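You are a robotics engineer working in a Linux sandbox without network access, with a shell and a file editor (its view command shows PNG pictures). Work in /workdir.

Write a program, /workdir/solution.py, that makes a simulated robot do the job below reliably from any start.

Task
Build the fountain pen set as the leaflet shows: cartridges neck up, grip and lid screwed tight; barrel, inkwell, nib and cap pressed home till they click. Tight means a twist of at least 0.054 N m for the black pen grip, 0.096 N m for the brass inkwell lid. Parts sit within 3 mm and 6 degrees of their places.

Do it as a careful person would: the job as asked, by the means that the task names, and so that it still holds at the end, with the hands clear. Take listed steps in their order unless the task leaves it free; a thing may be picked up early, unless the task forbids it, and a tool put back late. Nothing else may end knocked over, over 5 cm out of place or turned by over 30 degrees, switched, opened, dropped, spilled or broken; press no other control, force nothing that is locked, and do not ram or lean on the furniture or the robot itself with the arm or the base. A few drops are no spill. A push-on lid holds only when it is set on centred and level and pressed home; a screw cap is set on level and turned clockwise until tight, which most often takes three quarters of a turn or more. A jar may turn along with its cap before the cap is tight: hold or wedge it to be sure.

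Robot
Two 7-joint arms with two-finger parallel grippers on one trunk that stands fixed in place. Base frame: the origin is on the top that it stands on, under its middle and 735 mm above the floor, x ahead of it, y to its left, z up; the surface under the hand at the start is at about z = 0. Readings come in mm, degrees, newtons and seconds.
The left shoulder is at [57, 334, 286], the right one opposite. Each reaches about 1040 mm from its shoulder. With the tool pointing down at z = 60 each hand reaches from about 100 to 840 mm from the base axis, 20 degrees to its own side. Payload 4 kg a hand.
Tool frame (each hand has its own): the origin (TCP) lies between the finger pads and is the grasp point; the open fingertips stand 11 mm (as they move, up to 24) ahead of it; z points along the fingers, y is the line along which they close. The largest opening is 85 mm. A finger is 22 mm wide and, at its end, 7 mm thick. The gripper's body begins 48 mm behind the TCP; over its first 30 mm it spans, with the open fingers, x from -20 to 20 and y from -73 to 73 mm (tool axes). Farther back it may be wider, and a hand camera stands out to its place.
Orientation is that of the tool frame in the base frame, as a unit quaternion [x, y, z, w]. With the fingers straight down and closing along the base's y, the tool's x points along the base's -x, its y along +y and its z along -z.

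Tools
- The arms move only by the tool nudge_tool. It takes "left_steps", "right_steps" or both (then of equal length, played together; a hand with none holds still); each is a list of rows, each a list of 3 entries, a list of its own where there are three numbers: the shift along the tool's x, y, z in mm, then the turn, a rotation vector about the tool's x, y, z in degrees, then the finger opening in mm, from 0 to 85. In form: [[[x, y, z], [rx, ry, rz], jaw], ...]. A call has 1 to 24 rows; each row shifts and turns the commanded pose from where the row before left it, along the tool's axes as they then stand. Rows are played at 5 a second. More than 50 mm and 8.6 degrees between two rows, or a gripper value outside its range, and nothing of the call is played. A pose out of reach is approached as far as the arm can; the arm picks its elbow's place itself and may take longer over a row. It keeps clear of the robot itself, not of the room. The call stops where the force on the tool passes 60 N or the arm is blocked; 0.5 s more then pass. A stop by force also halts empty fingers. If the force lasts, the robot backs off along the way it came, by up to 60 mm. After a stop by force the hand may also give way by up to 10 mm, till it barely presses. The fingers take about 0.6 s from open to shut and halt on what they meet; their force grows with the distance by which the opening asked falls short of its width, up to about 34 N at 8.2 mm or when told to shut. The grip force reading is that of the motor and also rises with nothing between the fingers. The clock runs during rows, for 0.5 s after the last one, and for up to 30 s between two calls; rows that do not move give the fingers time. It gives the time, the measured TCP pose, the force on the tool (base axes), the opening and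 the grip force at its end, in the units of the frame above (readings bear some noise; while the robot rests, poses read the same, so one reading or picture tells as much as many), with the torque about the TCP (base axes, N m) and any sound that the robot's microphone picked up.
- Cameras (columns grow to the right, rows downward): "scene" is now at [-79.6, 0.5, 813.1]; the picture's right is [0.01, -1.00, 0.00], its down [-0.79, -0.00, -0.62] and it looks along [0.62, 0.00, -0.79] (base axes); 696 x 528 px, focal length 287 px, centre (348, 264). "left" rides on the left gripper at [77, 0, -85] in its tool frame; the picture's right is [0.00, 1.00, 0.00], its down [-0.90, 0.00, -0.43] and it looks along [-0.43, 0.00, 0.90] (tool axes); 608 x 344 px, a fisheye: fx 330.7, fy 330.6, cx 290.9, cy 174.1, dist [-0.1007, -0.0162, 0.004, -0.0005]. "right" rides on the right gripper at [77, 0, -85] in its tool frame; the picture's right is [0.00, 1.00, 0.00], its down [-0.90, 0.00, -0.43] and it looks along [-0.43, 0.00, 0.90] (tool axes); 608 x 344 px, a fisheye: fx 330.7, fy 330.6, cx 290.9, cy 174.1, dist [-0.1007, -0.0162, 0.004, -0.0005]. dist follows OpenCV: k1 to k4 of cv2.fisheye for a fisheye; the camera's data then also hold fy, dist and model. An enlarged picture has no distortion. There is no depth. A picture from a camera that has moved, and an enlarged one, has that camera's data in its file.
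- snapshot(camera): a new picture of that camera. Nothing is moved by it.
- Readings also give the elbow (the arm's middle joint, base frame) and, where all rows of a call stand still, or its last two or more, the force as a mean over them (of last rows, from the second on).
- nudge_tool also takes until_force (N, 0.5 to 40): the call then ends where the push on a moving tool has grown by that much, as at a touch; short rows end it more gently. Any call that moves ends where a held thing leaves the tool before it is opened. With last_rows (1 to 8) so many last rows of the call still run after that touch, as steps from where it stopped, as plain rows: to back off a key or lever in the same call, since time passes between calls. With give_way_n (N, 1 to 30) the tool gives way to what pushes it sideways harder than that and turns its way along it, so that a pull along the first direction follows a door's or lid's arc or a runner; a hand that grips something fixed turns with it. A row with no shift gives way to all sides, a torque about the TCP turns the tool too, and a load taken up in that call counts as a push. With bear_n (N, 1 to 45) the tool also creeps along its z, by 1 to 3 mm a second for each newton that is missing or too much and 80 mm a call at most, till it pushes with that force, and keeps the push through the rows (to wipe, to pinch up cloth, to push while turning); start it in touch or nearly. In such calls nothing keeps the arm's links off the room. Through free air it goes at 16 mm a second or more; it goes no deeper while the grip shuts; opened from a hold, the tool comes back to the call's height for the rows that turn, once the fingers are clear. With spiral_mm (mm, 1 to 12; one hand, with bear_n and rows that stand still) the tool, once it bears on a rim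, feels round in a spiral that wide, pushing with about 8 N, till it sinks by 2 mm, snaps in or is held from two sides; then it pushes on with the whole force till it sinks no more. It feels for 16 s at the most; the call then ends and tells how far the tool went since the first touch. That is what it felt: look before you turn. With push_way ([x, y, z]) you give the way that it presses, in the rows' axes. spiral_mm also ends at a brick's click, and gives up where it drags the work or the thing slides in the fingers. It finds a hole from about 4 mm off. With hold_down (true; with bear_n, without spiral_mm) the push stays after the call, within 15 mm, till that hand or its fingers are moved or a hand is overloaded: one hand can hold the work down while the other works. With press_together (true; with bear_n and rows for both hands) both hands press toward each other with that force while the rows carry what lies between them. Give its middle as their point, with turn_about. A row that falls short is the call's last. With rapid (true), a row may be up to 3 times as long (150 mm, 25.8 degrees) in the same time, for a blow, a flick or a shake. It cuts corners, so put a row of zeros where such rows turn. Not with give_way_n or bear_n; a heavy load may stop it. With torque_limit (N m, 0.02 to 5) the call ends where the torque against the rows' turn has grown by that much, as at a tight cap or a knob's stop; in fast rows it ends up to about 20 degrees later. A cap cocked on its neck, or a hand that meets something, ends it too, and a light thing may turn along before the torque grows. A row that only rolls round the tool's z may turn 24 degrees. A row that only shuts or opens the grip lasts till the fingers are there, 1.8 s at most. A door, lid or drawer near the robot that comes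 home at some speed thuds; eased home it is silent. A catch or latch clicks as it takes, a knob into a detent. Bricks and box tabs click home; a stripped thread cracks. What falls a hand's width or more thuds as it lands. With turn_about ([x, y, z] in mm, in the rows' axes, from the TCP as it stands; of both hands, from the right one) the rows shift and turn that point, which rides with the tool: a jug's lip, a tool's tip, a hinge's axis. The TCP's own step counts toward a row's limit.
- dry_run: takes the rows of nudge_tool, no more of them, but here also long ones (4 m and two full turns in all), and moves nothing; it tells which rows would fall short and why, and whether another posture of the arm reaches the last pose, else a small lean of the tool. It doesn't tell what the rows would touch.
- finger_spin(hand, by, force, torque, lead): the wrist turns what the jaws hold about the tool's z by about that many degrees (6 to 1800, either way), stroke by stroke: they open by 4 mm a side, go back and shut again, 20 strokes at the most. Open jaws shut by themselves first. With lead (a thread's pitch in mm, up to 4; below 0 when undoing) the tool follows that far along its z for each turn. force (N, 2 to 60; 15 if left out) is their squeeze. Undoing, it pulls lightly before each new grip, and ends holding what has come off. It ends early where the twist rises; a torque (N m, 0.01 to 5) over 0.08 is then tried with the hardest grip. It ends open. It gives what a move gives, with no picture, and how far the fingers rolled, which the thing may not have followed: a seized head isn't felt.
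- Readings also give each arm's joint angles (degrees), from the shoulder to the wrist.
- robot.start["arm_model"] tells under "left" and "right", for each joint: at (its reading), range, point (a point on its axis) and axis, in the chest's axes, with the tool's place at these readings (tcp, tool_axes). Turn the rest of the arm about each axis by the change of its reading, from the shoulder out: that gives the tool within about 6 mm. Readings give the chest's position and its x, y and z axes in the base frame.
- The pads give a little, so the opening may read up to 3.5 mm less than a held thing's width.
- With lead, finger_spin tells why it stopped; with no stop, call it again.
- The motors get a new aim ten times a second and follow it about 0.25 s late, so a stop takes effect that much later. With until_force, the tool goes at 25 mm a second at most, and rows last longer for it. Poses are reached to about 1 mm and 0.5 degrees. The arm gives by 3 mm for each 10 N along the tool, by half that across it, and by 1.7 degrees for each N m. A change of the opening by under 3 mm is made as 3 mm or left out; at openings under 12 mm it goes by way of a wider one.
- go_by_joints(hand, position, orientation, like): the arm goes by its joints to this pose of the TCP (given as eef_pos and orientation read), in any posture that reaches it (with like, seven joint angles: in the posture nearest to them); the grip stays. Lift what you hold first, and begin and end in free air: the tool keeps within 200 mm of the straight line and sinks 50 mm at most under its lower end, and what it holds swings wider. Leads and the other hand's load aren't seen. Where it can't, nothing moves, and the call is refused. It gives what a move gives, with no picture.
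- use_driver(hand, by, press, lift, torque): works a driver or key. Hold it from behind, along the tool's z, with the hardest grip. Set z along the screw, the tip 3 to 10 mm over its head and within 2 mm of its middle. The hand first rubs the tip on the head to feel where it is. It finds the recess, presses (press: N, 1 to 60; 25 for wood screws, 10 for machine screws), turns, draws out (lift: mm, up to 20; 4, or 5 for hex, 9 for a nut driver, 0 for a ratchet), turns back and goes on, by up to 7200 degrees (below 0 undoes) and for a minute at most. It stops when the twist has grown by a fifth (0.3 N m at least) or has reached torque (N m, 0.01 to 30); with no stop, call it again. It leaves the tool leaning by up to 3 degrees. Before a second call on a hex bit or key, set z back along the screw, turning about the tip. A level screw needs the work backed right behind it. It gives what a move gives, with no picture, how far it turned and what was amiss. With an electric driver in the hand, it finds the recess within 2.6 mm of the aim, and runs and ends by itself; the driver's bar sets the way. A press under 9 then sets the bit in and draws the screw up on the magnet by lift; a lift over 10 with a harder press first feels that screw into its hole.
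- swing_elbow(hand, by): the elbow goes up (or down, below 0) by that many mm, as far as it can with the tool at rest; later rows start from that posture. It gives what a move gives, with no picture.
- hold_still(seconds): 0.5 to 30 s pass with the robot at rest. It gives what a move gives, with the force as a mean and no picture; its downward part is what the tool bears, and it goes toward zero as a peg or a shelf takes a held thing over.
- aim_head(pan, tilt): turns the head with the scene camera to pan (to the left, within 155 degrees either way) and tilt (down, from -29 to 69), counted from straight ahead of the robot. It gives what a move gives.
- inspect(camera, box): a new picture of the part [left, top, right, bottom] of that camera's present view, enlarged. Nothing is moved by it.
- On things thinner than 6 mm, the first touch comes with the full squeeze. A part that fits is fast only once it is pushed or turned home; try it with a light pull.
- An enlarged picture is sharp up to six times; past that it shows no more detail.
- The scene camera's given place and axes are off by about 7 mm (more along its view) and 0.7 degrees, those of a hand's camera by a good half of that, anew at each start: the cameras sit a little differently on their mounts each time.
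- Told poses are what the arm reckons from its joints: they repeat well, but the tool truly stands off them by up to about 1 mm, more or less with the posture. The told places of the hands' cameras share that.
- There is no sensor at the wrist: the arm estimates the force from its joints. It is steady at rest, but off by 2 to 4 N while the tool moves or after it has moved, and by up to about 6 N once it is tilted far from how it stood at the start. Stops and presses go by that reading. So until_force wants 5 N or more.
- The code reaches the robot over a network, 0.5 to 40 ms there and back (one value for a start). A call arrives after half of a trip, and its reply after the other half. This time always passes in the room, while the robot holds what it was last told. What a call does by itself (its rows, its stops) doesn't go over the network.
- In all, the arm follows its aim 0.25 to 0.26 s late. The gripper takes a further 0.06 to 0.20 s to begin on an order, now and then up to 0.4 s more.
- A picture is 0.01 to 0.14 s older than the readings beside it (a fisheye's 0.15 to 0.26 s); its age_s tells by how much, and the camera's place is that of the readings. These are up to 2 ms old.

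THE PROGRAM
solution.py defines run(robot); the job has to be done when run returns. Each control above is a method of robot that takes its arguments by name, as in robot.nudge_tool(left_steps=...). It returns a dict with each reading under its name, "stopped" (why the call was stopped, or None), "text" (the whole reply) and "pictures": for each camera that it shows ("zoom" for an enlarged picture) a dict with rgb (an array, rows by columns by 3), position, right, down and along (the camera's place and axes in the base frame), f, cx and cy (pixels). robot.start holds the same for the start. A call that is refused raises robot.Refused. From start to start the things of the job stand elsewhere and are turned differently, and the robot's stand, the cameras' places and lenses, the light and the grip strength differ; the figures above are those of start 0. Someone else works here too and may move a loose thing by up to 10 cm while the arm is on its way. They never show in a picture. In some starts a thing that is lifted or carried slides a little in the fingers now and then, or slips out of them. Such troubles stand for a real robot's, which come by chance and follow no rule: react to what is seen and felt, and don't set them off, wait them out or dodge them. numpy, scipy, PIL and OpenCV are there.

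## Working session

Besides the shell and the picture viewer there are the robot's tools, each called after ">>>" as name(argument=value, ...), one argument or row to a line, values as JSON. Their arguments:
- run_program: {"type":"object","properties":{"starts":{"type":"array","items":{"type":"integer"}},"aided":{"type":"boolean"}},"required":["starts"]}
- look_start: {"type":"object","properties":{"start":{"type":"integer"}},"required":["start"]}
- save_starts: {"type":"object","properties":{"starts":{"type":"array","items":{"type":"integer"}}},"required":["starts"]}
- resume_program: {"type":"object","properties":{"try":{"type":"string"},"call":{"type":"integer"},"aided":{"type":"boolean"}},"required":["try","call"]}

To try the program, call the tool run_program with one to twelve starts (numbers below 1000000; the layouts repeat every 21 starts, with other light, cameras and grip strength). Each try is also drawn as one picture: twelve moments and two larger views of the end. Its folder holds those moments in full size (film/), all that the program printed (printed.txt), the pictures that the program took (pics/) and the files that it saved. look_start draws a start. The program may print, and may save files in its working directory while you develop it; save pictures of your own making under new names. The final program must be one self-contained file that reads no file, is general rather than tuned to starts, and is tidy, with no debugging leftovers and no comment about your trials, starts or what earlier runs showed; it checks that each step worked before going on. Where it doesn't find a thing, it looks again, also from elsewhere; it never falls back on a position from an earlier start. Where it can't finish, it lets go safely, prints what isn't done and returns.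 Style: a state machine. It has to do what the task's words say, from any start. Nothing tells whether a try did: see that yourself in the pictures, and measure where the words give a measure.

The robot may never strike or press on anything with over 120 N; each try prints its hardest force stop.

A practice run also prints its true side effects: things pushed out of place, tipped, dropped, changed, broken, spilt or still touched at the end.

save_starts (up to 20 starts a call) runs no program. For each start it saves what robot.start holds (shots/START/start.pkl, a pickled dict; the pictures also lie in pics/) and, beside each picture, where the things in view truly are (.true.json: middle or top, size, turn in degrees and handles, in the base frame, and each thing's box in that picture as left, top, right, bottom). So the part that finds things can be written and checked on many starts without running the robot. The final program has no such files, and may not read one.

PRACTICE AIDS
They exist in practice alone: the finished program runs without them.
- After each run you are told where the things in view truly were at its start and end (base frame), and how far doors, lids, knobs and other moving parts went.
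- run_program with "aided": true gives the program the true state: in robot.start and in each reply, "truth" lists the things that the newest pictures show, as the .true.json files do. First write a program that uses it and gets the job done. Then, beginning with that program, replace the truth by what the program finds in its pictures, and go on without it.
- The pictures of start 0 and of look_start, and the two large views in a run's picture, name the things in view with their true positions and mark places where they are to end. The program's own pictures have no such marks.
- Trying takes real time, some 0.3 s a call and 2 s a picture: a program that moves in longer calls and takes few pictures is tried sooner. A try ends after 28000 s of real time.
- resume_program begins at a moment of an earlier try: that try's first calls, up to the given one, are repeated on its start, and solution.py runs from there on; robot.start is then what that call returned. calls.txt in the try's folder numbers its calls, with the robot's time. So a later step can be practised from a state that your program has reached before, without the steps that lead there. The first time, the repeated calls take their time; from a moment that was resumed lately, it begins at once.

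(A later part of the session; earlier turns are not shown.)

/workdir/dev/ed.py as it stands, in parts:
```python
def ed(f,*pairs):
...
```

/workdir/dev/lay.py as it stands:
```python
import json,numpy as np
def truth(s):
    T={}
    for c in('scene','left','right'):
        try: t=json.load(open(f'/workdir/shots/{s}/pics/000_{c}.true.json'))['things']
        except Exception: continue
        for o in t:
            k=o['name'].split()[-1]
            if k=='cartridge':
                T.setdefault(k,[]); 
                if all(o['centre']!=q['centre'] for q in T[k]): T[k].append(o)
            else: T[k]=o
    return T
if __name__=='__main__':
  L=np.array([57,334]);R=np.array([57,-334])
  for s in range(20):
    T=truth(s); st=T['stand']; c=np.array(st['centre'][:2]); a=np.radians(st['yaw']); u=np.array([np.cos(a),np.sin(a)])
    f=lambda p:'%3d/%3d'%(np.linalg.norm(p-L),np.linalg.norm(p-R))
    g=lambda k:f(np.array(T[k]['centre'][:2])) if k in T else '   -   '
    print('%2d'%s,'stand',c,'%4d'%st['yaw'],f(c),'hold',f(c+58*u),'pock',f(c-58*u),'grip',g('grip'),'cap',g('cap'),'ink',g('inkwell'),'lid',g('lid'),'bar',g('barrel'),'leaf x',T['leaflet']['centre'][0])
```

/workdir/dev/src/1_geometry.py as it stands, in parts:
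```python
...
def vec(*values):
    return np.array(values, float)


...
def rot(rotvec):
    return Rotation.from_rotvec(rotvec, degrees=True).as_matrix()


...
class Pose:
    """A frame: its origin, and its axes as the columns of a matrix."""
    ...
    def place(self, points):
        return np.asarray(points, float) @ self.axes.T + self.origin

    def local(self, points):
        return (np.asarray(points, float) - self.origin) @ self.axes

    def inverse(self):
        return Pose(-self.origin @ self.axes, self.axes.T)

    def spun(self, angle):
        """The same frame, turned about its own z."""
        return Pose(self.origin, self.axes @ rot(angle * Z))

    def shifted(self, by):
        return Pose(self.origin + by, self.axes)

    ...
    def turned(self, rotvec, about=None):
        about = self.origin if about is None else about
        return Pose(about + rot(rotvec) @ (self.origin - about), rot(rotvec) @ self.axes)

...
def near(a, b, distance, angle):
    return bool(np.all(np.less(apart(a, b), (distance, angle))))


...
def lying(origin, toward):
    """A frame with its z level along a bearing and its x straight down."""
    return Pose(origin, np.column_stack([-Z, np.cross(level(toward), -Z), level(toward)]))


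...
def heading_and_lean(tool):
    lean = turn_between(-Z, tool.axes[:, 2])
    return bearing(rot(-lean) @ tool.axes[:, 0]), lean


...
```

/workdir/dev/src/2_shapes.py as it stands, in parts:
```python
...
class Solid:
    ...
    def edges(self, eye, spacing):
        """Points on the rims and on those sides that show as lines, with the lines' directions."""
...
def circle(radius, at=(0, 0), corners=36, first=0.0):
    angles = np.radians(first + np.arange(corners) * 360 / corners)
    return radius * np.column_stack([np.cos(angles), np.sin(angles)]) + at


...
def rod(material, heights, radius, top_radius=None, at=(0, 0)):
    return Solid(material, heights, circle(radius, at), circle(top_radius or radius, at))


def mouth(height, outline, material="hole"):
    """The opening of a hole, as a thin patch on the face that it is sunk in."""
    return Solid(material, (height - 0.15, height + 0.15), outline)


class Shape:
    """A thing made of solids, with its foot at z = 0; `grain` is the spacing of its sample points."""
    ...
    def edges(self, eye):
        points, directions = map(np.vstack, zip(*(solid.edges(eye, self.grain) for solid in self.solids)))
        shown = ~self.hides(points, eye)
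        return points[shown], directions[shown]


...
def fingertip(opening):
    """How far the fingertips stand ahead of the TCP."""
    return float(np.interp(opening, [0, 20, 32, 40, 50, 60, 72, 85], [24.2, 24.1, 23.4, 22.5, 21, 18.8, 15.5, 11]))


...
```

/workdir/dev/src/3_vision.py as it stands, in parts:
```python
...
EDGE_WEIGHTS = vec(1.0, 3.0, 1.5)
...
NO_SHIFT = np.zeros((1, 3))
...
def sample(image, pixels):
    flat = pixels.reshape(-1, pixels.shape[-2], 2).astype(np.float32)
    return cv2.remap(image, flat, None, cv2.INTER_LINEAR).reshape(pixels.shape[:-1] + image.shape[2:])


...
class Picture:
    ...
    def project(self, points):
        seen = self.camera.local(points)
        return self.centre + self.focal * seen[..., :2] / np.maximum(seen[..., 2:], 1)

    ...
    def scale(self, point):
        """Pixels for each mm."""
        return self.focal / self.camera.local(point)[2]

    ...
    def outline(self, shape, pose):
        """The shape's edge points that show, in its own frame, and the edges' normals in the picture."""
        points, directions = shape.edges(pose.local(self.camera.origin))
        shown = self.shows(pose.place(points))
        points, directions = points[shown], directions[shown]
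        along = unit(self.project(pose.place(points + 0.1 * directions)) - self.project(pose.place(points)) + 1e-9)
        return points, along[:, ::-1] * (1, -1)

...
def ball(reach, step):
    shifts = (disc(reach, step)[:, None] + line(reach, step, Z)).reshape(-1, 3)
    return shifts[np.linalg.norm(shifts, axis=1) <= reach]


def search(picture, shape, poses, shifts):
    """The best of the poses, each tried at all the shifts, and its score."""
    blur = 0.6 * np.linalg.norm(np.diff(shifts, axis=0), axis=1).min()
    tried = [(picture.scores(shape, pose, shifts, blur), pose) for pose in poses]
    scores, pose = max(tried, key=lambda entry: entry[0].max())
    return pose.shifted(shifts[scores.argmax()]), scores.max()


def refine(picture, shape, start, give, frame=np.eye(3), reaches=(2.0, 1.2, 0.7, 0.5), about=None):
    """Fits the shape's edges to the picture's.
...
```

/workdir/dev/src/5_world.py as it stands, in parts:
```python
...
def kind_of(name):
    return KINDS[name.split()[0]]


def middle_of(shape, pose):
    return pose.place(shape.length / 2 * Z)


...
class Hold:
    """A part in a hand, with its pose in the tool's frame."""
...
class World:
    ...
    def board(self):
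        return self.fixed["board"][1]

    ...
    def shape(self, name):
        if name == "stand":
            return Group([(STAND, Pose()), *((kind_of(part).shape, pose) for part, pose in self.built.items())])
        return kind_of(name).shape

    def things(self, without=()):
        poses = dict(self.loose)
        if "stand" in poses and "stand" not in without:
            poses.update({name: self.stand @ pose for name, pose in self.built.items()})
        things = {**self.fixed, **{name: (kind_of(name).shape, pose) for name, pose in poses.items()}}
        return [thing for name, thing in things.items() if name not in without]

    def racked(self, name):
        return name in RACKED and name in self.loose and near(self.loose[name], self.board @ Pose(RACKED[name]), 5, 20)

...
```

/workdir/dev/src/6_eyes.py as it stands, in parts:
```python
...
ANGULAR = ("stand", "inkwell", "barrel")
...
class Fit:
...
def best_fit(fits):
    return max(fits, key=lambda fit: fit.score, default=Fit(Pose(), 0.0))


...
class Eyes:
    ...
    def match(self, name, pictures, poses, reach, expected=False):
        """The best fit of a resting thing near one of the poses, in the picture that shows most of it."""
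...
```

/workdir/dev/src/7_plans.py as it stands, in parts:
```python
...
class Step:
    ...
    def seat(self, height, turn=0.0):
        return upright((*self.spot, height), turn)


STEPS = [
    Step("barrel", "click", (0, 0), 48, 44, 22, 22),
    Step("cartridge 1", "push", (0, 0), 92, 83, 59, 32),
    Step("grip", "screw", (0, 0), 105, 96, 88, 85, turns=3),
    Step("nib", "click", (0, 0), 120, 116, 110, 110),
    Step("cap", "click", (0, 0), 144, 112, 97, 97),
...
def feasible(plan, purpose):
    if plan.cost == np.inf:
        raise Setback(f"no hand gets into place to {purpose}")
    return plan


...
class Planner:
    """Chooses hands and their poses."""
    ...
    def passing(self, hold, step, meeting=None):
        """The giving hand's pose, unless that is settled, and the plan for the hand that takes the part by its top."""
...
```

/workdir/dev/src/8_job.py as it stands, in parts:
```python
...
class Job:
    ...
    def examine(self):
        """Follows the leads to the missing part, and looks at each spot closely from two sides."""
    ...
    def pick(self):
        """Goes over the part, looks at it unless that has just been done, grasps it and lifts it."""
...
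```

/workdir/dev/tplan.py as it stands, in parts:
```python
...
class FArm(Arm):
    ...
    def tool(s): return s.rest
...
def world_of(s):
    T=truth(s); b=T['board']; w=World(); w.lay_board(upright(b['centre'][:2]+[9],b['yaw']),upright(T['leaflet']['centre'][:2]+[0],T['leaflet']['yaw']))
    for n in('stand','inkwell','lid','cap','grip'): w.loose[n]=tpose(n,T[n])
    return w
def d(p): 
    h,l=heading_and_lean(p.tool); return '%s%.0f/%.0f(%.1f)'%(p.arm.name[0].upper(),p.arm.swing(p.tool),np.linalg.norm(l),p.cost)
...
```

```bash
cd /workdir && cat dev/dbg.py dev/inj.py dev/rp.py dev/sight_t.py dev/sight_data.py dev/tplan.py
```

```text
# ---- dev only
import sys, pickle, time, base64, traceback
np.set_printoptions(precision=1, suppress=True, linewidth=220)
class G: n = 0; job = None; truth = []; log = None; rec = None; t = 0; live = True; resume = None; stop = None; seen = {}
def L(*a):
    s = '%4d %5.0f ' % (G.n, G.t) + ' '.join(str(x) for x in a)
    if G.log: G.log.write(s + '\n'); G.log.flush()
    else: print(s)
def pp(p): return (p.origin.copy(), p.axes.copy())
def snap(j):
    w, e = j.world, j.eyes
    return dict(fixed={k: pp(v[1]) for k, v in w.fixed.items()}, loose={k: pp(v) for k, v in w.loose.items()}, built={k: pp(v) for k, v in w.built.items()},
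        mounts={k: pp(v) for k, v in e.mounts.items()}, tones=dict(e.tones), head=pp(e.head), steps=[s.part for s in j.steps],
        lenses={k: dict(f=v['f'], cx=v['cx'], cy=v['cy'], shape=v['rgb'].shape) for k, v in e.lenses.items()},
        hold=j.hold and (j.hold.arm.name, j.hold.name, pp(j.hold.part), {k: v for k, v in vars(j.hold).items() if k not in ('arm', 'name', 'part')}), jaws=[a.jaw for a in j.arms], clicks=j.link.clicks,
        leads={k: [(pp(f.pose), f.score) for f in v] for k, v in e.leads.items()}, plain={k: v for k, v in vars(j).items() if isinstance(v, (bool, int, float))}, n=G.n)
def restore(j, s):
    w, e = j.world, j.eyes
    w.fixed = {k: (LEAFLET if k == 'leaflet' else FIXTURES[k][0], Pose(*v)) for k, v in s['fixed'].items()}
    w.loose = {k: Pose(*v) for k, v in s['loose'].items()}; w.built = {k: Pose(*v) for k, v in s['built'].items()}
    e.mounts = {k: Pose(*v) for k, v in s['mounts'].items()}; e.tones = dict(s['tones']); e.head = Pose(*s['head'])
    e.lenses = {k: dict(v, rgb=np.zeros(v['shape'], np.uint8)) for k, v in s['lenses'].items()}
    j.steps = [x for x in STEPS if x.part in s['steps']]
    for a, v in zip(j.arms, s['jaws']): a.jaw = v
    h = s['hold']; j.hold = h and Hold(j.arms[h[0] == 'right'], h[1], Pose(*h[2]), **h[3])
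    e.leads = {k: [Fit(Pose(*p), sc) for p, sc in v] for k, v in s.get('leads', {}).items()}
    vars(j).update(s['plain']); j.link.clicks = s.get('clicks', 0)
    if 'clicks' not in s: j.clicks_due = int(j.steps[0].fastening == 'click' and not (j.fastened and j.steps[0].part in w.built))
def terr(name, pose):
    k = name.split()[0]; shape = kind_of(name).shape
    c = [o for o in G.truth if o['name'].split()[-1] == k]
    if not c: return 'no truth'
    m = middle_of(shape, pose); o = min(c, key=lambda o: np.linalg.norm(m - o['centre']))
    return 'err %s tilt %.0f/%s yaw %.1f/%s' % (m - o['centre'], pose.tilt, o['tilt'], pose.yaw if pose.tilt < 45 else bearing(pose.axes[:, 2]), o['yaw'])
_call = Link.call
def call(s, control, **a):
    r = _call(s, control, **a); G.n += 1; G.t = r.get('time_s', G.t)
    if r.get('truth'): G.truth = r['truth']
    if G.rec:
        q = {k: v for k, v in r.items() if k != 'pictures'}; q['pictures'] = {k: {x: y for x, y in v.items() if x != 'rgb'} for k, v in (r.get('pictures') or {}).items()}
        pickle.dump(('call', G.n, control, a, q), G.rec); G.rec.flush()
    if control not in ('inspect', 'snapshot', 'hold_still', 'aim_head'):
        h = a.get('hand') or ('left' if 'left_steps' in a else 'right')
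        L('   .', control[:5], h[0], len(a.get(h + '_steps', [])), {k: v for k, v in a.items() if k not in ('left_steps', 'right_steps', 'hand', 'position', 'orientation', 'like', 'push_way')} or '', np.array(r[h + '_eef_pos']), 'F', np.array(r[h + '_force']), 'w', r[h + '_gripper_width'], (r['stopped'] or '')[:70], [l for l in r['text'].splitlines() if l.startswith('heard')] or '')
    return r
Link.call = call
def enc(a): return ('arm', a.name) if isinstance(a, Arm) else ('step', a.part) if isinstance(a, Step) else ('hold',) if isinstance(a, Hold) else ('pose', pp(a)) if isinstance(a, Pose) else ('plain', a) if isinstance(a, (str, int, float, list, tuple, np.ndarray)) else ('other',)
def wrapm(cls, name, after=None, mark=False, before=None):
    f = getattr(cls, name)
    def g(s, *a, **k):
        if mark and G.rec: pickle.dump(('mark', G.n, cls.__name__ + '.' + name, [enc(x) for x in a], snap(G.job)), G.rec); G.rec.flush()
        if before: before(s, *a)
        t = time.process_time(); r = f(s, *a, **k)
        if after: after(r, time.process_time() - t, s, *a)
        return r
    setattr(cls, name, g)
def entering(name):
    def f(s):
        L('==', name.upper(), s.steps[0].part if s.steps else '')
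        if G.stop and G.stop(s, name): raise SystemExit
    return f
for _s in State:
    if _s is not State.DONE: wrapm(Job, _s.name.lower(), mark=True, before=entering(_s.name.lower()))
def dplan(p): return 'none' if p.arm is None else '%s at %s swing %.0f lean %.0f cost %.1f open %.0f%s' % (p.arm.name, p.tool.origin, p.arm.swing(p.tool), np.linalg.norm(heading_and_lean(p.tool)[1]), p.cost, p.opening, ' ASIDE' * p.aside)
wrapm(Job, 'aim', mark=True)
wrapm(Picture, 'bears_out', after=lambda r, *a: setattr(G, 'score', r))
wrapm(Eyes, 'fit_freely', after=lambda r, t, s, name, pics, spot: L('  fit_freely', name, spot, '%.2f' % r.score, terr(name, r.pose), 'cpu %.0f' % t))
for _m in ('find_board', 'survey', 'scan', 'sight'): wrapm(Eyes, _m, mark=True, after=lambda r, t, s, *a, _m=_m: t > 3 and L('  ', _m, 'cpu %.0f' % t))
wrapm(Eyes, 'calibrate', mark=True, after=lambda r, t, s, arm, rack: L('  calibrate', arm.name, (MOUNT.inverse() @ s.mounts[arm.name]).origin, rotvec_of(MOUNT.axes.T @ s.mounts[arm.name].axes), 'rack off', r - s.world.fixed[rack][1].origin, 'cpu %.0f' % t))
wrapm(Eyes, 'keep', after=lambda r, t, s, name, fit, *a: L('  keep', name, '%.2f' % fit.score, fit.pose.origin, terr(name, fit.pose)))
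def _ih(s, picture, hold, *a): G.was = hold.part
wrapm(Eyes, 'in_hand', before=_ih, after=lambda r, t, s, pic, hold, *a: L('  in_hand', hold.name, '%.2f' % pic.scores(kind_of(hold.name).shape, r)[0], 'moved', hold.part.origin - G.was.origin, rotvec_of(hold.part.axes @ G.was.axes.T), terr(hold.name, r), 'seen yaw %.1f' % with_roll_seen(pic, 'cap', r).yaw if hold.name == 'cap' else ''))
wrapm(Eyes, 'barrel_turn', mark=True, after=lambda r, t, s, *a: L('  barrel_turn %.1f' % r, terr('barrel', s.world.stand.spun(r) @ s.world.built['barrel'])))
wrapm(Eyes, 'offered', mark=True, before=_ih, after=lambda r, t, s, taker, hold, offer: L('  offered', hold.name, '%.2f' % G.score, 'moved', hold.part.origin - G.was.origin, rotvec_of(hold.part.axes @ G.was.axes.T), terr(hold.name, offer @ hold.part)))
wrapm(Eyes, 'host', after=lambda r, t, s, pic, step: L('  host off stand', s.world.stand.local(r.place((*step.spot, step.entered))) - (*step.spot, step.entered), rotvec_of(s.world.stand.axes.T @ r.axes)))
wrapm(Eyes, 'seated', mark=True, after=lambda r, t, s, arm, step: L('  seated', step.part, '%.2f' % G.score, r and 'proud %.1f %s' % (s.world.built[step.part].origin[2] - step.home, terr(step.part, r))))
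wrapm(Planner, 'pick', after=lambda r, t, s, *a: L('  plan pick', dplan(r)))
wrapm(Planner, 'passing', after=lambda r, t, s, *a: sys._getframe(2).f_code.co_name == 'hand_over' and L('  plan pass', r[0] and r[0].origin, dplan(r[1])))
wrapm(Planner, 'strokes', after=lambda r, t, s, *a: L('  plan strokes', r[1], dplan(r[0])))
wrapm(Job, 'feel_in', after=lambda r, t, s, *a: L('  feel_in', r, 'foot %.1f' % foot_height(a[0], a[2])))
wrapm(Job, 'press', after=lambda r, t, s, arm, step, goal, idle, *a: L('  press', r, 'goal %.1f idle %.1f' % (goal, idle)))
_sb = Setback.__init__
Setback.__init__ = lambda s, *a: (L('!! SETBACK', *a), _sb(s, *a))[1]
def run(robot):
    G.log, G.rec = open('log.txt', 'w'), open('rec.pkl', 'wb')
    robot.start.setdefault('pictures', {})
    pickle.dump(('call', 0, 'start', {}, {k: v for k, v in robot.start.items() if k != 'pictures'}), G.rec)
    G.job = j = Job(robot)
    try:
        if G.resume:
            name, s = pickle.loads(base64.b64decode(G.resume)); restore(j, s); G.n = s['n']
            first = [State[name.upper()]]; o = j.orient; j.orient = lambda: first.pop() if first else o()
        j.run()
    except SystemExit: print('dev stop')
    except Exception: L(traceback.format_exc()); print(traceback.format_exc())
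    L('END cpu %.0f' % time.process_time())

# ---- dev only: drops parts on purpose, to try the recovery
class I: due = {}; rng = np.random.default_rng(int(time.time())); span = {'grip': 70, 'cap': 70}; chance = 1.0
_logged = Link.call
def _inj(s, control, **a):
    h = G.job and G.job.hold
    key = h and h.arm.name + '_steps'
    if control != 'nudge_tool' or not h or key not in a or 'bear_n' in a or 'until_force' in a or h.arm.width < 3 or a[key][0][2] > 0 or not any(np.abs(np.r_[r[0], r[1]]).max() > 3 for r in a[key]):
        return _logged(s, control, **a)
    if h.name not in I.due: I.due[h.name] = int(I.rng.integers(3, I.span.get(h.name, 24))) if I.rng.random() < I.chance else 9999
    rows = a[key]; k = I.due[h.name]; I.due[h.name] -= len(rows)
    if not 0 <= k < len(rows): return _logged(s, control, **a)
    L('INJECT drop', h.name)
    w = h.arm.width + 7
    _logged(s, control, **{key: rows[:min(k, 20)] + [[r[0], r[1], w] for r in rows[min(k, 20):][:2]] + [[[0, 0, 0], [0, 0, 0], w]] * 2})
    r = _logged(s, control, **{key: [[[0, 0, 0], [0, 0, 0], 0.0]] * 4})
    return dict(r, stopped='injected')
Link.call = _inj
"""offline replay helpers"""
from lib import *
import os,json
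exec(compile(open('/workdir/dev/dbg.py').read(),'/workdir/dev/dbg.py','exec'))
class Stop(Exception): pass
def rdir(r): return sorted(glob.glob('/workdir/runs/%s*'%r))[0] if not str(r).startswith('/') else r
def records(r):
    out=[]; f=open(rdir(r)+'/rec.pkl','rb')
    while True:
        try: out.append(pickle.load(f))
        except Exception: return out
class Fake:
    class Refused(Exception): pass
    def __init__(s,r,recs,n):
        s.dir=rdir(r); s.calls={x[1]:x for x in recs if x[0]=='call'}; s.n=n; k=n
        while k not in s.calls or 'left_eef_pos' not in s.calls[k][4]: k=k-1 if k>0 else 0
        s.start=dict(s.calls[k][4],pictures={}); s.shots=[]
        for k in sorted(s.calls):
            if k<=n and s.calls[k][4].get('truth'): G.truth=s.calls[k][4]['truth']
    def __getattr__(s,c):
        def f(**a):
            s.n+=1
            if s.n not in s.calls or s.calls[s.n][2]!=c: raise Stop('%d: wanted %s'%(s.n,c))
            r=dict(s.calls[s.n][4]); r['pictures']={k:dict(v,rgb=cv2.imread('%s/pics/%03d_%s.png'%(s.dir,picno(s.dir,s.calls,s.n),k))[...,::-1].copy()) for k,v in r['pictures'].items()}
            s.shots+=list(r['pictures'].values()); return r
        return f
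def picno(d,calls,n):
    nums=sorted({int(os.path.basename(f)[:-4].split('_')[0]) for f in glob.glob(d+'/pics/*.png')}-{0}); have=[k for k in sorted(calls) if k and calls[k][4].get('pictures')]
    return nums[len(nums)-len(have)+have.index(n)]
def marks(r,name=None): return [x for x in records(r) if x[0]=='mark' and (name is None or x[2].endswith('.'+name))]
def setup(r,m,recs=None):
    fk=Fake(r,recs or records(r),m[1]); G.n=m[1]; G.job=j=Job(fk); restore(j,m[4])
    dec=lambda a:{'arm':lambda:j.arms[a[1]=='right'],'step':lambda:next(s for s in STEPS if s.part==a[1]),'hold':lambda:j.hold,'pose':lambda:Pose(*a[1]),'plain':lambda:a[1],'other':lambda:None}[a[0]]()
    c,n=m[2].split('.'); return j,fk,functools.partial(getattr(j if c=='Job' else j.eyes,n),*map(dec,m[3]))
def replay(r,name,n):
    m=[x for x in marks(r,name) if x[1]>=n][0]; j,fk,f=setup(r,m)
    try: res=f()
    except (Stop,Setback) as e: res=e
    return j,fk,res
def resume(r,name,n,extra=''):
    m=[x for x in marks(r) if x[2]=='Job.'+name and x[1]>=n][0]
    open('/tmp/res.py','w').write('G.resume=%r\n%s\n'%(base64.b64encode(pickle.dumps((name,m[4]))),extra))
    os.system('/workdir/dev/build.sh /workdir/dev/dbg.py /tmp/res.py'); print('resume at call',m[1])
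if __name__=='__main__':
    if sys.argv[1]=='resume': resume(sys.argv[2],sys.argv[3],int(sys.argv[4]),*sys.argv[5:])
    else: print(replay(sys.argv[1],sys.argv[2],int(sys.argv[3]))[2])
from rp import *
G.log=open('/dev/null','w')
def cases(*names):
    for tag,n,name,shot,cam,tool,w,tone,st,o in pickle.load(open('/workdir/dev/sights.pkl','rb')):
        if names and name.split()[0] not in names: continue
        j=Job(type('R',(),{'start':{'pictures':{}}})); restore(j,st); G.truth=[o]
        yield tag,n,name,shot,Picture(shot,Pose(*cam),tone,[(finger_shapes(w),Pose(*tool))]),j,o
if __name__=='__main__':
  for tag,n,name,shot,pic,j,o in cases(*sys.argv[1:]):
    pose=j.world.loose[name]; shape=kind_of(name).shape
    if np.linalg.norm(middle_of(shape,pose)-o['centre'])>12: continue
    a=j.eyes.match(name,[pic],[pose],12); b=j.eyes.match(name,[pic],[pose@Pose(shape.length*Z,rot(180*X))],12)
    ex=''
    if name=='lid':
        fl=a if a.pose.tilt>90 else b; ring=Shape(1.0,mouth(0,circle(13.5)))
        pts,nn=pic.outline(ring,fl.pose); u=pic.project(fl.pose.place(pts)); s=pic.scale(fl.pose.origin)
        st=np.linalg.norm((sample(pic.tones,u+.5*s*nn)-sample(pic.tones,u-.5*s*nn))*EDGE_WEIGHTS,axis=-1)
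        ex='ring %.2f %.2f step med %.2f mean %.2f'%(pic.edge_scores(ring,fl.pose)[0],pic.edge_scores(ring,fl.pose,blur=.2)[0],np.median(st),st.mean())
    print(tag,n,name,'true tilt',o['tilt'],'| %.2f t%.0f | flipped %.2f t%.0f'%(a.score,a.pose.tilt,b.score,b.pose.tilt),ex)
from rp import *
G.log=open('/dev/null','w'); data=[]
for r in sorted(glob.glob('/workdir/runs/0[34]*')):
    if not os.path.exists(r+'/rec.pkl') or os.path.basename(r)[:3] in('034','035','036','030','031'): continue
    R=records(r); calls={x[1]:x for x in R if x[0]=='call'}
    for m in [x for x in R if x[0]=='mark' and x[2]=='Eyes.sight']:
        name=m[3][1][1]
        try: j,fk,f=setup(r,m,R)
        except Exception as e: continue
        if j.world.racked(name) or m[1]+2 not in calls: continue
        arm=f.args[0]; pose=j.world.loose[name]; shape=kind_of(name).shape
        pic=j.eyes.from_hand(arm,around(middle_of(shape,pose),30))
        k=name.split()[0]; c=[o for o in G.truth if o['name'].split()[-1]==k]
        if not c: continue
        o=min(c,key=lambda o:np.linalg.norm(middle_of(shape,pose)-o['centre']))
        data.append((os.path.basename(r),m[1],name,fk.shots[-1],pp(pic.camera),pp(arm.tool),arm.width,j.eyes.tones[arm.name],m[4],o))
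pickle.dump(data,open('/workdir/dev/sights.pkl','wb')); print(len(data))
from lib import *
import time
from lay import truth
class FArm(Arm):
    @property
    def tool(s): return s.rest
    width=30
def world_of(s):
    T=truth(s); b=T['board']; w=World(); w.lay_board(upright(b['centre'][:2]+[9],b['yaw']),upright(T['leaflet']['centre'][:2]+[0],T['leaflet']['yaw']))
    for n in('stand','inkwell','lid','cap','grip'): w.loose[n]=tpose(n,T[n])
    return w
def d(p): 
    h,l=heading_and_lean(p.tool); return '%s%.0f/%.0f(%.1f)'%(p.arm.name[0].upper(),p.arm.swing(p.tool),np.linalg.norm(l),p.cost)
def plan_all(w):
    A=[FArm(None,'left'),FArm(None,'right')]; P=Planner(w,A); out=[]
    for st in STEPS:
        try:
            p=P.pick(st); part=w.loose.pop(st.part); h=Hold(p.arm,st.part,p.tool.inverse()@part); o=st.part[:3]+' '+d(p)+('g%.0f'%((p.opening-p.width)/2))
            if p.aside: q=P.free_spot(h); w.loose[st.part]=q.tool@h.part; p=P.pick(st); part=w.loose.pop(st.part); h=Hold(p.arm,st.part,p.tool.inverse()@part); o+=' ASIDE '+d(p)+'!'*p.aside
            if h.slant>45:
                off,q=P.passing(h,st); feasible(q,"pass"); o+='>z%.0f '%off.origin[2]+d(q); h=Hold(q.arm,st.part,q.tool.inverse()@off@h.part)
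            q=feasible(P.seating(st)(h.arm,h.part),'seat'); o+='>'+d(q); w.built[st.part]=st.seat(st.let_go)
            if st.turns: q,half=P.strokes(st); o+=' s%.0f'%half+d(q)
            elif st.part!='nib': feasible(cheapest(P.at_part(st.part,kind_of(st.part).shape.length,0.,gap=0)),'push')
            if st.part=='grip': feasible(cheapest(P.at_part('barrel',57.,15.,kind_of('barrel').headings,(0,))),'square')
        except Setback as e: o='**%s**'%e; w.loose.pop(st.part,None)
        w.built[st.part]=st.seat(st.home); out.append(o)
    return out
if __name__=='__main__':
  for s in map(int,sys.argv[1:]) if len(sys.argv)>1 else range(20):
    t0=time.time()
    try: w=world_of(s)
    except KeyError as e: print(s,'no',e); continue
    print(s,' | '.join(plan_all(w)),'%.0fs'%(time.time()-t0),flush=True)
```

```bash
cd /workdir/dev && cat lib.py ed.py pic.py lg.sh st.sh && time python sight_t.py 2>&1 | tail -120
```

```text
import glob,sys
sys.path.insert(0,'/workdir/dev')
from pk import *
for _f in sorted(glob.glob('/workdir/dev/src/[0-9]_*.py')): exec(compile(open(_f).read(),_f,'exec'))
np.set_printoptions(precision=2,suppress=True,linewidth=220)
_a=np.radians(25.5); MNT=Pose((76.9,-.1,-84.45),np.array([[0,1,0],[-np.cos(_a),0,-np.sin(_a)],[-np.sin(_a),0,np.cos(_a)]]).T)
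def told(d): return Pose(d['position'],Rotation.from_matrix(np.column_stack([d['right'],d['down'],d['along']])).as_matrix())
def draw(d,pic,items,size=None,col=(0,255,0)):
    k=2; im=cv2.resize(d['rgb'],None,fx=k,fy=k,interpolation=cv2.INTER_CUBIC); P=[]
    for sh,po in items:
        pts,_=pic.outline(sh,po); u=(pic.project(po.place(pts))+.5)*k-.5; P.append(u)
        for a in u: cv2.circle(im,(int(round(a[0]*8)),int(round(a[1]*8))),10,col,-1,cv2.LINE_AA,3)
    if size and len(np.vstack(P)):
        P=np.vstack(P); c=(P.min(0)+P.max(0))/2; h=(P.max(0)-P.min(0)).max()*.6+10
        M=np.array([[1,0,h-c[0]],[0,1,h-c[1]]])*size/(2*h); im=cv2.warpAffine(cv2.GaussianBlur(im,(0,0),max(.1,h/size*.7)),M,(size,size),flags=cv2.INTER_LINEAR)
    return im
def tpose(name,o):
    c=np.array(o['centre'],float); z0=o['foot_top_z'][0]
    if name=='grip' and o['tilt']>45:
        p=lying(c,o['yaw']); p=p.turned(np.cross(Z,level(o['yaw']))*(o['tilt']-90)); return Pose(c-17.5*p.axes[:,2],p.axes)
    if name=='cap' and o['tilt']>45:
        p=lying(c,o['yaw']-90); p=Pose(c,np.column_stack([level(o['yaw']),np.cross(p.axes[:,2],level(o['yaw'])),p.axes[:,2]])); return Pose(c-27*p.axes[:,2]-p.axes[:,0],p.axes)
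    return upright([c[0],c[1],z0],o['yaw'])
def bundle(make,p0,sp,pics,poses,give,reaches=(2,1.2,.8,.6,.5,.5),frames=None,verbose=True):
    """make(p)->shape whose solids' corners are linear in p; edge points are tied to the solids by finite differences"""
    p=np.array(p0,float); sp=np.array(sp,float); poses=list(poses); starts=list(poses); ch=np.zeros((len(pics),6))
    for reach in reaches:
        sh=make(p); alts=[make(p+1e-3*e) for e in np.eye(len(p))]
        H=np.diag(1/sp**2); b=-(p-p0)/sp**2; keep=[]; allr=[]
        for k,pic in enumerate(pics):
            fr=np.eye(3) if frames is None else frames[k]; ab=starts[k].place(sh.length/2*Z)
            mv=lambda c: starts[k].turned(fr@(c[3:]*give[3:]),ab).shifted(fr@(c[:3]*give[:3]))
            po=mv(ch[k]); eye=po.local(pic.camera.origin); pts,n=pic.outline(sh,po)
            if len(pts)<20: keep.append(None); continue
            u=pic.project(po.place(pts)); R=max(1.5,reach*pic.scale(ab)); off,w=pic.crossings(u,n,R); w=w/(1+(off/(.25*R))**2)/(.25*R)**2*60/len(pts); allr+=list(np.abs(off)/pic.scale(ab))
            Jp=np.zeros((len(pts),len(p)))
            for j,a in enumerate(alts):
                if isinstance(sh,Wire): q=a.points[[np.argmin(np.linalg.norm(sh.points-x,axis=1)) for x in pts]]; dq=q-pts
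                else:
                    dq=np.zeros_like(pts); best=np.full(len(pts),1e9)
                    for s0,s1 in zip(sh.solids,a.solids):
                        A0=np.vstack([s0.foot,s0.top,s0.foot]); B0=np.vstack([np.roll(s0.foot,-1,0),np.roll(s0.top,-1,0),s0.top]); A1=np.vstack([s1.foot,s1.top,s1.foot]); B1=np.vstack([np.roll(s1.foot,-1,0),np.roll(s1.top,-1,0),s1.top])
                        key=(k,id(s0))
                        if key not in _c:
                            t=np.clip(((pts[:,None]-A0)*(B0-A0)).sum(-1)/((B0-A0)**2).sum(-1),0,1); dd=np.linalg.norm(A0+t[...,None]*(B0-A0)-pts[:,None],axis=-1); i=dd.argmin(1); _c[key]=(i,t[np.arange(len(i)),i][:,None],dd.min(1))
                        i,t,dd=_c[key]; m=dd<best-1e-9; best[m]=dd[m]; dq[m]=((A1-A0)[i]*(1-t)+(B1-B0)[i]*t)[m]
                Jp[:,j]=((pic.project(po.place(pts+dq))-u)*n).sum(1)/1e-3
            _c.clear()
            Jc=np.column_stack([((pic.project(mv(ch[k]+1e-3*e).place(pts))-u)*n).sum(1)/1e-3 for e in np.eye(6)])
            Hc=Jc.T@(w[:,None]*Jc)+np.eye(6); bc=Jc.T@(w*off)-ch[k]; Hx=Jp.T@(w[:,None]*Jc); S=Hx@np.linalg.inv(Hc)
            H+=Jp.T@(w[:,None]*Jp)-S@Hx.T; b+=Jp.T@(w*off)-S@bc; keep.append((Hc,bc,Hx,mv))
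        dp=np.linalg.solve(H,b); p=p+dp
        for k,e in enumerate(keep):
            if e: ch[k]+=np.linalg.solve(e[0],e[1]-e[2].T@dp); fr=np.eye(3) if frames is None else frames[k]; poses[k]=starts[k].turned(fr@(ch[k][3:]*give[3:]),starts[k].place(sh.length/2*Z)).shifted(fr@(ch[k][:3]*give[:3]))
    if verbose: print(p,'\n +-',np.sqrt(np.diag(np.linalg.inv(H))),'med res %.3f'%np.median(allr))
    return p,poses
_c={}
def ed(f,*pairs):
    import glob
    p=glob.glob('/workdir/dev/src/%s_*.py'%f)[0] if isinstance(f,int) else '/workdir/'+f; s=open(p).read()
    for a,b in zip(pairs[::2],pairs[1::2]):
        if isinstance(a,tuple):
            assert s.count(a[0])==1,(s.count(a[0]),a[0]); i=s.index(a[0]); k=s.index(a[1],i+1) if a[1] else len(s); s=s[:i]+b+s[k:]
        else:
            assert s.count(a)==1,(s.count(a),a); s=s.replace(a,b)
    open(p,'w').write(s)
"""pic.py RUN call... -> /tmp/a.png of the pictures returned by these calls"""
from rp import *
r=sys.argv[1]; R=records(r); calls={x[1]:x for x in R if x[0]=='call'}; fs=[]
for n in map(int,sys.argv[2:]):
    while not calls[n][4].get('pictures'): n-=1
    fs+=['%s/pics/%03d_%s.png'%(rdir(r),picno(rdir(r),calls,n),k) for k in calls[n][4]['pictures']]
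os.system('python /workdir/dev/mont.py %d %s'%(min(3,len(fs)),' '.join(fs)))
#!/bin/bash
# lg.sh RUN FROM TO [q]  (q: hide plain moves)
f=$(ls -d /workdir/runs/$1* | head -1)/log.txt
awk -v a=${2:-0} -v b=${3:-99999} '$1>=a && $1<=b' $f | grep -v 'keep stand\|== SURVEY' | { if [ -n "$4" ]; then grep -v '  \. .* w [0-9.]* *$'; else cat; fi; } | sed 's/stopped in row//; s/(left hand): the//; s/(right hand): the//; s/ \+/ /g; s/until_force/uf/; s/ \. nudge//; s/force on the tool changed.*as mu[a-z]*/TOUCH/' | cut -c1-170
#!/bin/bash
# st.sh RUN : states and setbacks
f=$(ls -d /workdir/runs/$1* | head -1)/log.txt
grep "== \|SETBACK" $f | grep -v SURVEY | sed 's/== //; s/cartridge /c/; s/!! SETBACK/!!/' | awk '{$2=""; printf "%s|", $0}' | sed 's/  */ /g'; echo; tail -1 $f
032_start1 90 grip true tilt 94 | 0.71 t94 | flipped 0.36 t94 
032_start1 193 cap true tilt 90 | 0.70 t90 | flipped 0.56 t90 
032_start1 196 cap true tilt 90 | 0.70 t90 | flipped 0.52 t90 
032_start1 242 inkwell true tilt 0 | 0.85 t0 | flipped 0.59 t180 
032_start1 273 lid true tilt 0 | 0.83 t0 | flipped 0.75 t180 ring 0.45 0.11 step med 0.16 mean 0.20
032_start1 357 cartridge 2 true tilt 103 | 0.82 t90 | flipped 0.70 t80 
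032_start1 363 cartridge 2 true tilt 103 | 0.86 t90 | flipped 0.62 t77 
032_start1 389 cartridge 2 true tilt 90 | 0.78 t90 | flipped 0.67 t90 
032_start1 405 cartridge 2 true tilt 90 | 0.81 t90 | flipped 0.72 t90 
032_start7 98 grip true tilt 94 | 0.71 t94 | flipped 0.38 t94 
032_start7 113 grip true tilt 94 | 0.71 t94 | flipped 0.35 t94 
032_start7 213 cap true tilt 90 | 0.85 t90 | flipped 0.70 t90 
032_start7 258 inkwell true tilt 0 | 0.86 t0 | flipped 0.57 t180 
032_start7 298 lid true tilt 0 | 0.82 t0 | flipped 0.74 t180 ring 0.42 0.22 step med 0.19 mean 0.27
033_start19 93 grip true tilt 94 | 0.75 t94 | flipped 0.40 t94 
033_start19 108 grip true tilt 94 | 0.76 t94 | flipped 0.44 t94 
033_start19 136 grip true tilt 94 | 0.82 t94 | flipped 0.40 t94 
033_start4 86 grip true tilt 94 | 0.71 t90 | flipped 0.38 t99 
033_start4 185 cap true tilt 90 | 0.72 t90 | flipped 0.56 t90 
033_start4 190 cap true tilt 90 | 0.81 t90 | flipped 0.64 t90 
033_start4 195 cap true tilt 90 | 0.72 t90 | flipped 0.58 t90 
033_start4 243 inkwell true tilt 0 | 0.84 t0 | flipped 0.55 t180 
033_start4 269 lid true tilt 0 | 0.81 t0 | flipped 0.71 t180 ring 0.30 0.16 step med 0.10 mean 0.18
033_start5 111 grip true tilt 94 | 0.80 t94 | flipped 0.47 t94 
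033_start5 135 grip true tilt 94 | 0.72 t94 | flipped 0.39 t94 
033_start5 234 cap true tilt 90 | 0.69 t90 | flipped 0.53 t90 
033_start5 281 inkwell true tilt 0 | 0.87 t0 | flipped 0.59 t180 
033_start5 309 lid true tilt 0 | 0.84 t0 | flipped 0.74 t180 ring 0.38 0.19 step med 0.15 mean 0.19
033_start5 322 lid true tilt 0 | 0.78 t0 | flipped 0.66 t180 ring 0.33 0.20 step med 0.09 mean 0.16
033_start9 94 grip true tilt 94 | 0.61 t94 | flipped 0.32 t94 
033_start9 109 grip true tilt 94 | 0.73 t94 | flipped 0.43 t94 
033_start9 204 cap true tilt 90 | 0.70 t90 | flipped 0.58 t90 
033_start9 245 inkwell true tilt 0 | 0.86 t0 | flipped 0.58 t180 
033_start9 271 lid true tilt 0 | 0.82 t0 | flipped 0.72 t180 ring 0.61 0.35 step med 0.17 mean 0.40
033_start9 274 lid true tilt 0 | 0.83 t0 | flipped 0.74 t180 ring 0.51 0.14 step med 0.15 mean 0.17
037_start10 62 cartridge 1 true tilt 90 | 0.82 t90 | flipped 0.68 t90 
037_start10 110 grip true tilt 94 | 0.83 t94 | flipped 0.44 t94 
037_start10 210 cap true tilt 90 | 0.84 t90 | flipped 0.65 t90 
037_start2 99 grip true tilt 94 | 0.75 t94 | flipped 0.42 t94 
037_start2 196 cap true tilt 90 | 0.81 t90 | flipped 0.58 t91 
037_start2 233 inkwell true tilt 0 | 0.86 t0 | flipped 0.63 t180 
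037_start2 264 lid true tilt 0 | 0.82 t0 | flipped 0.71 t180 ring 0.51 0.31 step med 0.23 mean 0.38
037_start3 108 grip true tilt 94 | 0.76 t94 | flipped 0.43 t94 
037_start3 205 cap true tilt 90 | 0.85 t90 | flipped 0.68 t90 
037_start3 243 inkwell true tilt 0 | 0.87 t0 | flipped 0.57 t180 
037_start3 271 lid true tilt 0 | 0.83 t0 | flipped 0.71 t180 ring 0.32 0.13 step med 0.11 mean 0.16
037_start3 380 cartridge 3 true tilt 90 | 0.80 t90 | flipped 0.71 t90 
037_start6 99 grip true tilt 94 | 0.84 t94 | flipped 0.45 t94 
037_start6 209 cap true tilt 90 | 0.73 t91 | flipped 0.66 t90 
038_start10 97 grip true tilt 94 | 0.84 t94 | flipped 0.43 t94 
038_start10 196 cap true tilt 90 | 0.84 t90 | flipped 0.67 t90 
038_start10 223 cap true tilt 90 | 0.68 t90 | flipped 0.54 t90 
038_start10 276 inkwell true tilt 0 | 0.84 t0 | flipped 0.56 t180 
038_start10 307 lid true tilt 0 | 0.79 t0 | flipped 0.63 t180 ring 0.11 0.03 step med 0.05 mean 0.07
038_start10 420 cartridge 3 true tilt 90 | 0.82 t90 | flipped 0.71 t90 
038_start11 95 grip true tilt 94 | 0.74 t94 | flipped 0.42 t94 
038_start11 196 cap true tilt 90 | 0.72 t90 | flipped 0.55 t91 
038_start11 202 cap true tilt 90 | 0.83 t90 | flipped 0.63 t91 
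038_start11 247 inkwell true tilt 0 | 0.86 t0 | flipped 0.59 t180 
038_start11 275 lid true tilt 0 | 0.82 t0 | flipped 0.72 t180 ring 0.44 0.30 step med 0.19 mean 0.39
038_start11 316 lid true tilt 20 | 0.49 t90 | flipped 0.54 t90 ring 0.08 0.06 step med 0.15 mean 0.40
038_start11 357 lid true tilt 23 | 0.50 t91 | flipped 0.44 t68 ring 0.12 0.14 step med 0.16 mean 0.29
038_start6 102 grip true tilt 94 | 0.84 t94 | flipped 0.41 t94 
038_start8 115 grip true tilt 94 | 0.71 t94 | flipped 0.42 t94 
038_start8 217 cap true tilt 90 | 0.68 t90 | flipped 0.53 t90 
038_start8 260 inkwell true tilt 0 | 0.87 t0 | flipped 0.58 t180 
038_start8 287 lid true tilt 0 | 0.83 t0 | flipped 0.70 t180 ring 0.25 0.18 step med 0.12 mean 0.21
040_start11 328 lid true tilt 0 | 0.82 t0 | flipped 0.69 t180 ring 0.25 0.11 step med 0.13 mean 0.20
041_start12 72 cartridge 1 true tilt 1 | 0.74 t0 | flipped 0.60 t180 
041_start12 128 grip true tilt 94 | 0.75 t94 | flipped 0.42 t94 
041_start12 231 cap true tilt 90 | 0.70 t90 | flipped 0.54 t90 
041_start12 236 cap true tilt 90 | 0.72 t90 | flipped 0.58 t90 
041_start12 239 cap true tilt 90 | 0.71 t90 | flipped 0.55 t90 
041_start12 256 cap true tilt 90 | 0.68 t90 | flipped 0.56 t90 
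041_start12 269 cap true tilt 90 | 0.87 t90 | flipped 0.71 t90 
041_start12 309 inkwell true tilt 0 | 0.87 t0 | flipped 0.61 t180 
041_start12 323 inkwell true tilt 0 | 0.87 t0 | flipped 0.61 t180 
041_start12 351 lid true tilt 0 | 0.85 t0 | flipped 0.73 t180 ring 0.53 0.38 step med 0.20 mean 0.45
041_start12 366 lid true tilt 180 | 0.84 t0 | flipped 0.78 t180 ring 0.63 0.64 step med 1.09 mean 0.93
041_start12 379 lid true tilt 180 | 0.84 t0 | flipped 0.77 t180 ring 0.65 0.66 step med 0.99 mean 0.91
041_start13 158 grip true tilt 94 | 0.76 t94 | flipped 0.41 t94 
041_start13 257 cap true tilt 90 | 0.86 t90 | flipped 0.70 t90 
041_start13 289 cap true tilt 90 | 0.86 t90 | flipped 0.71 t90 
041_start13 334 inkwell true tilt 0 | 0.86 t0 | flipped 0.61 t180 
041_start13 351 inkwell true tilt 0 | 0.59 t0 | flipped 0.45 t180 
041_start13 379 lid true tilt 0 | 0.85 t0 | flipped 0.74 t180 ring 0.44 0.16 step med 0.17 mean 0.23
041_start13 395 lid true tilt 0 | 0.84 t0 | flipped 0.71 t180 ring 0.37 0.19 step med 0.14 mean 0.38
041_start13 482 cartridge 2 true tilt 90 | 0.66 t90 | flipped 0.78 t90 
041_start13 488 cartridge 2 true tilt 90 | 0.76 t90 | flipped 0.70 t90 
041_start14 176 grip true tilt 94 | 0.77 t94 | flipped 0.45 t94 
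041_start14 312 nib true tilt 90 | 0.62 t99 | flipped 0.46 t98 
041_start14 355 cap true tilt 90 | 0.85 t90 | flipped 0.68 t90 
041_start14 391 cap true tilt 90 | 0.69 t90 | flipped 0.53 t90 
041_start14 438 inkwell true tilt 0 | 0.84 t0 | flipped 0.53 t180 
041_start14 473 lid true tilt 0 | 0.79 t0 | flipped 0.73 t180 ring 0.51 0.34 step med 0.14 mean 0.28
041_start14 488 lid true tilt 0 | 0.81 t0 | flipped 0.68 t180 ring 0.24 0.16 step med 0.10 mean 0.16
041_start14 587 cartridge 2 true tilt 104 | 0.70 t76 | flipped 0.82 t103 
041_start14 590 cartridge 2 true tilt 104 | 0.83 t103 | flipped 0.69 t76 
041_start14 646 cartridge 3 true tilt 90 | 0.83 t90 | flipped 0.73 t90 
real	0m33.617s
user	0m32.563s
sys	0m1.212s
```

```bash
cd /workdir/dev && cat > /tmp/e.py <<'EOF'
from ed import ed
ed(2, '''LID = Shape(1.2, mouth(0, circle(13.5), "brass"), rod("brass", (0, 11.1), 16), rod("brass", (11.1, 13), 15.1, 0.1))
''', '''LID_MOUTH = Shape(1.2, mouth(0, circle(13.5), "brass"))
LID = Shape(1.2, *LID_MOUTH.solids, rod("brass", (0, 11.1), 16), rod("brass", (11.1, 13), 15.1, 0.1))
''')
ed(3, '''    def scores(self, shape, pose, shifts=NO_SHIFT, blur=0.5, enough=0.7):
''', '''    def contrast(self, shape, pose):
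        """How much the colour changes across most of the shape's edges."""
        points, normals = self.outline(shape, pose)
        if len(points) < 10:
            return 0.0
        pixels, step = self.project(pose.place(points)), 0.5 * self.scale(pose.origin) * normals
        change = sample(self.tones, pixels + step) - sample(self.tones, pixels - step)
        return np.median(np.linalg.norm(change * EDGE_WEIGHTS, axis=-1))

    def scores(self, shape, pose, shifts=NO_SHIFT, blur=0.5, enough=0.7):
''')
ed(6, '''def with_roll_seen(picture, name, pose):
''', '''def end_for_end(shape, pose):
    return pose @ Pose(shape.length * Z, rot(180 * X))


def right_way_round(picture, name, fit, flipped):
    """Chooses between two fits that lie end for end. The lid's outlines are much alike, but its mouth tells."""
    if name == "lid" and not 45 < fit.pose.tilt < 135:
        top_up, mouth_up = sorted((fit, flipped), key=lambda one: one.pose.tilt)
        return mouth_up if picture.contrast(LID_MOUTH, mouth_up.pose) > 0.5 else top_up
    return flipped if flipped.score > fit.score + 0.03 else fit


def with_roll_seen(picture, name, pose):
''', '''            flipped = self.match(name, [picture], [pose @ Pose(shape.length * Z, rot(180 * X))], 12)
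            fit = flipped if flipped.score > fit.score + 0.03 else fit
''', '''            fit = right_way_round(picture, name, fit, self.match(name, [picture], [end_for_end(shape, pose)], 12))
''', ('''        fits = []
        for fit in sorted(rough, key=lambda fit: -fit.score)[:8]:''', '''    def examine('''), '''
        def polished(pose):
            middle = middle_of(shape, pose)
            pose, _ = search(views, shape, [pose.turned(turn, middle) for turn in ball(9, 4.5)], ball(4, 1.3))
            if name in ANGULAR:
                pose, _ = search(views, shape, [pose.spun(turn) for turn in range(-30, 31, 6)], ball(2, 1))
            pose = refine(views, shape, pose, vec(2, 2, 2, 4, 4, 4 * (name in ANGULAR)), pose.axes)
            taken = any(other is shape and near(place, pose, 8, 360) for other, place in self.world.things([name]))
            return Fit(pose, 0.0 if taken else views.scores(shape, pose)[0])

        fit = best_fit(polished(fit.pose) for fit in sorted(rough, key=lambda fit: -fit.score)[:8])
        return right_way_round(views.pictures[0], name, fit, polished(end_for_end(shape, fit.pose)))

''')
EOF
python /tmp/e.py && cat > flip_t.py <<'EOF'
from tplan import *
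# can an upside-down / lying part be brought to its seat?
name=sys.argv[1]
for s in range(0,20,3):
    w=world_of(s); A=[FArm(None,'left'),FArm(None,'right')]; P=Planner(w,A)
    for st in STEPS:
        if st.part==name: break
        w.loose.pop(st.part); w.built[st.part]=st.seat(st.home)
    sh=kind_of(name).shape; base=w.board.place((0,-30,0)) if name not in w.loose or w.racked(name) else w.loose[name].origin*(1,1,0)+9*Z
    out=[]
    for att in ('flip','lie'):
        ax=rot(180*X) if att=='flip' else lying((0,0,0),40*s).axes
        p=Pose(base,ax); w.loose[name]=p.shifted((9-p.place(sh.corners)[:,2].min())*Z)
        try:
            p=P.pick(st); part=w.loose.pop(st.part); h=Hold(p.arm,st.part,p.tool.inverse()@part); o=att+' '+d(p)+' slant %.0f tips at %.1f'%(h.slant,h.part.local(fingertip(p.width)*Z)[2])+' ASIDE'*p.aside
            off,q=P.passing(h,st); feasible(q,"pass"); o+='>z%.0f '%off.origin[2]+d(q)+' lean %.0f cross %.2f'%(np.linalg.norm(heading_and_lean(off)[1]),abs(q.tool.axes[:,1]@off.axes[:,1]))
        except Setback as e: o+=' **%s**'%e
        out.append(o)
    print(s,' | '.join(out),flush=True)
EOF
python flip_t.py lid; python flip_t.py inkwell; cat free_t.py
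```

```text
from rp import *
def pics(r,ns):
    R=records(r); calls={x[1]:x for x in R if x[0]=='call'}; out=[]
    for n in ns:
        m=[x for x in R if x[0]=='mark' and x[1]<=n][-1]; j,fk,f=setup(r,m,R); fk.n=n-1
        k=max(k for k in calls if k<n and 'left_eef_pos' in calls[k][4]); j.link.readings=calls[k][4]
        shot=fk.inspect()['pictures']['zoom']; a=calls[n][3]['camera']; arm=j.arms[a=='right']; tool=camera_of(shot)@MOUNT.inverse()
        out.append((shot,Picture(shot,tool@j.eyes.mounts[a],j.eyes.tones[a],[(finger_shapes(arm.width),tool)])))
    return j,out
if __name__=='__main__':
    r,name=sys.argv[1:3]; spot=vec(*map(float,sys.argv[3].split(','))); j,P=pics(r,list(map(int,sys.argv[4:])))
    j.world.loose.pop(name,None); j.world.built.pop(name,None); t=time.time()
    fit=j.eyes.fit_freely(name,[p for _,p in P],spot); print('%.2f'%fit.score,terr(name,fit.pose),'%.0fs'%(time.time()-t))
    cv2.imwrite('/tmp/a.png',np.hstack([draw(s,p,[(kind_of(name).shape,fit.pose)],400) for s,p in P])[...,::-1])Traceback (most recent call last):
  File "/tmp/e.py", line 1, in <module>
    from ed import ed
ModuleNotFoundError: No module named 'ed'
python3.13: can't open file '/workdir/dev/flip_t.py': [Errno 2] No such file or directory
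python3.13: can't open file '/workdir/dev/flip_t.py': [Errno 2] No such file or directory
```

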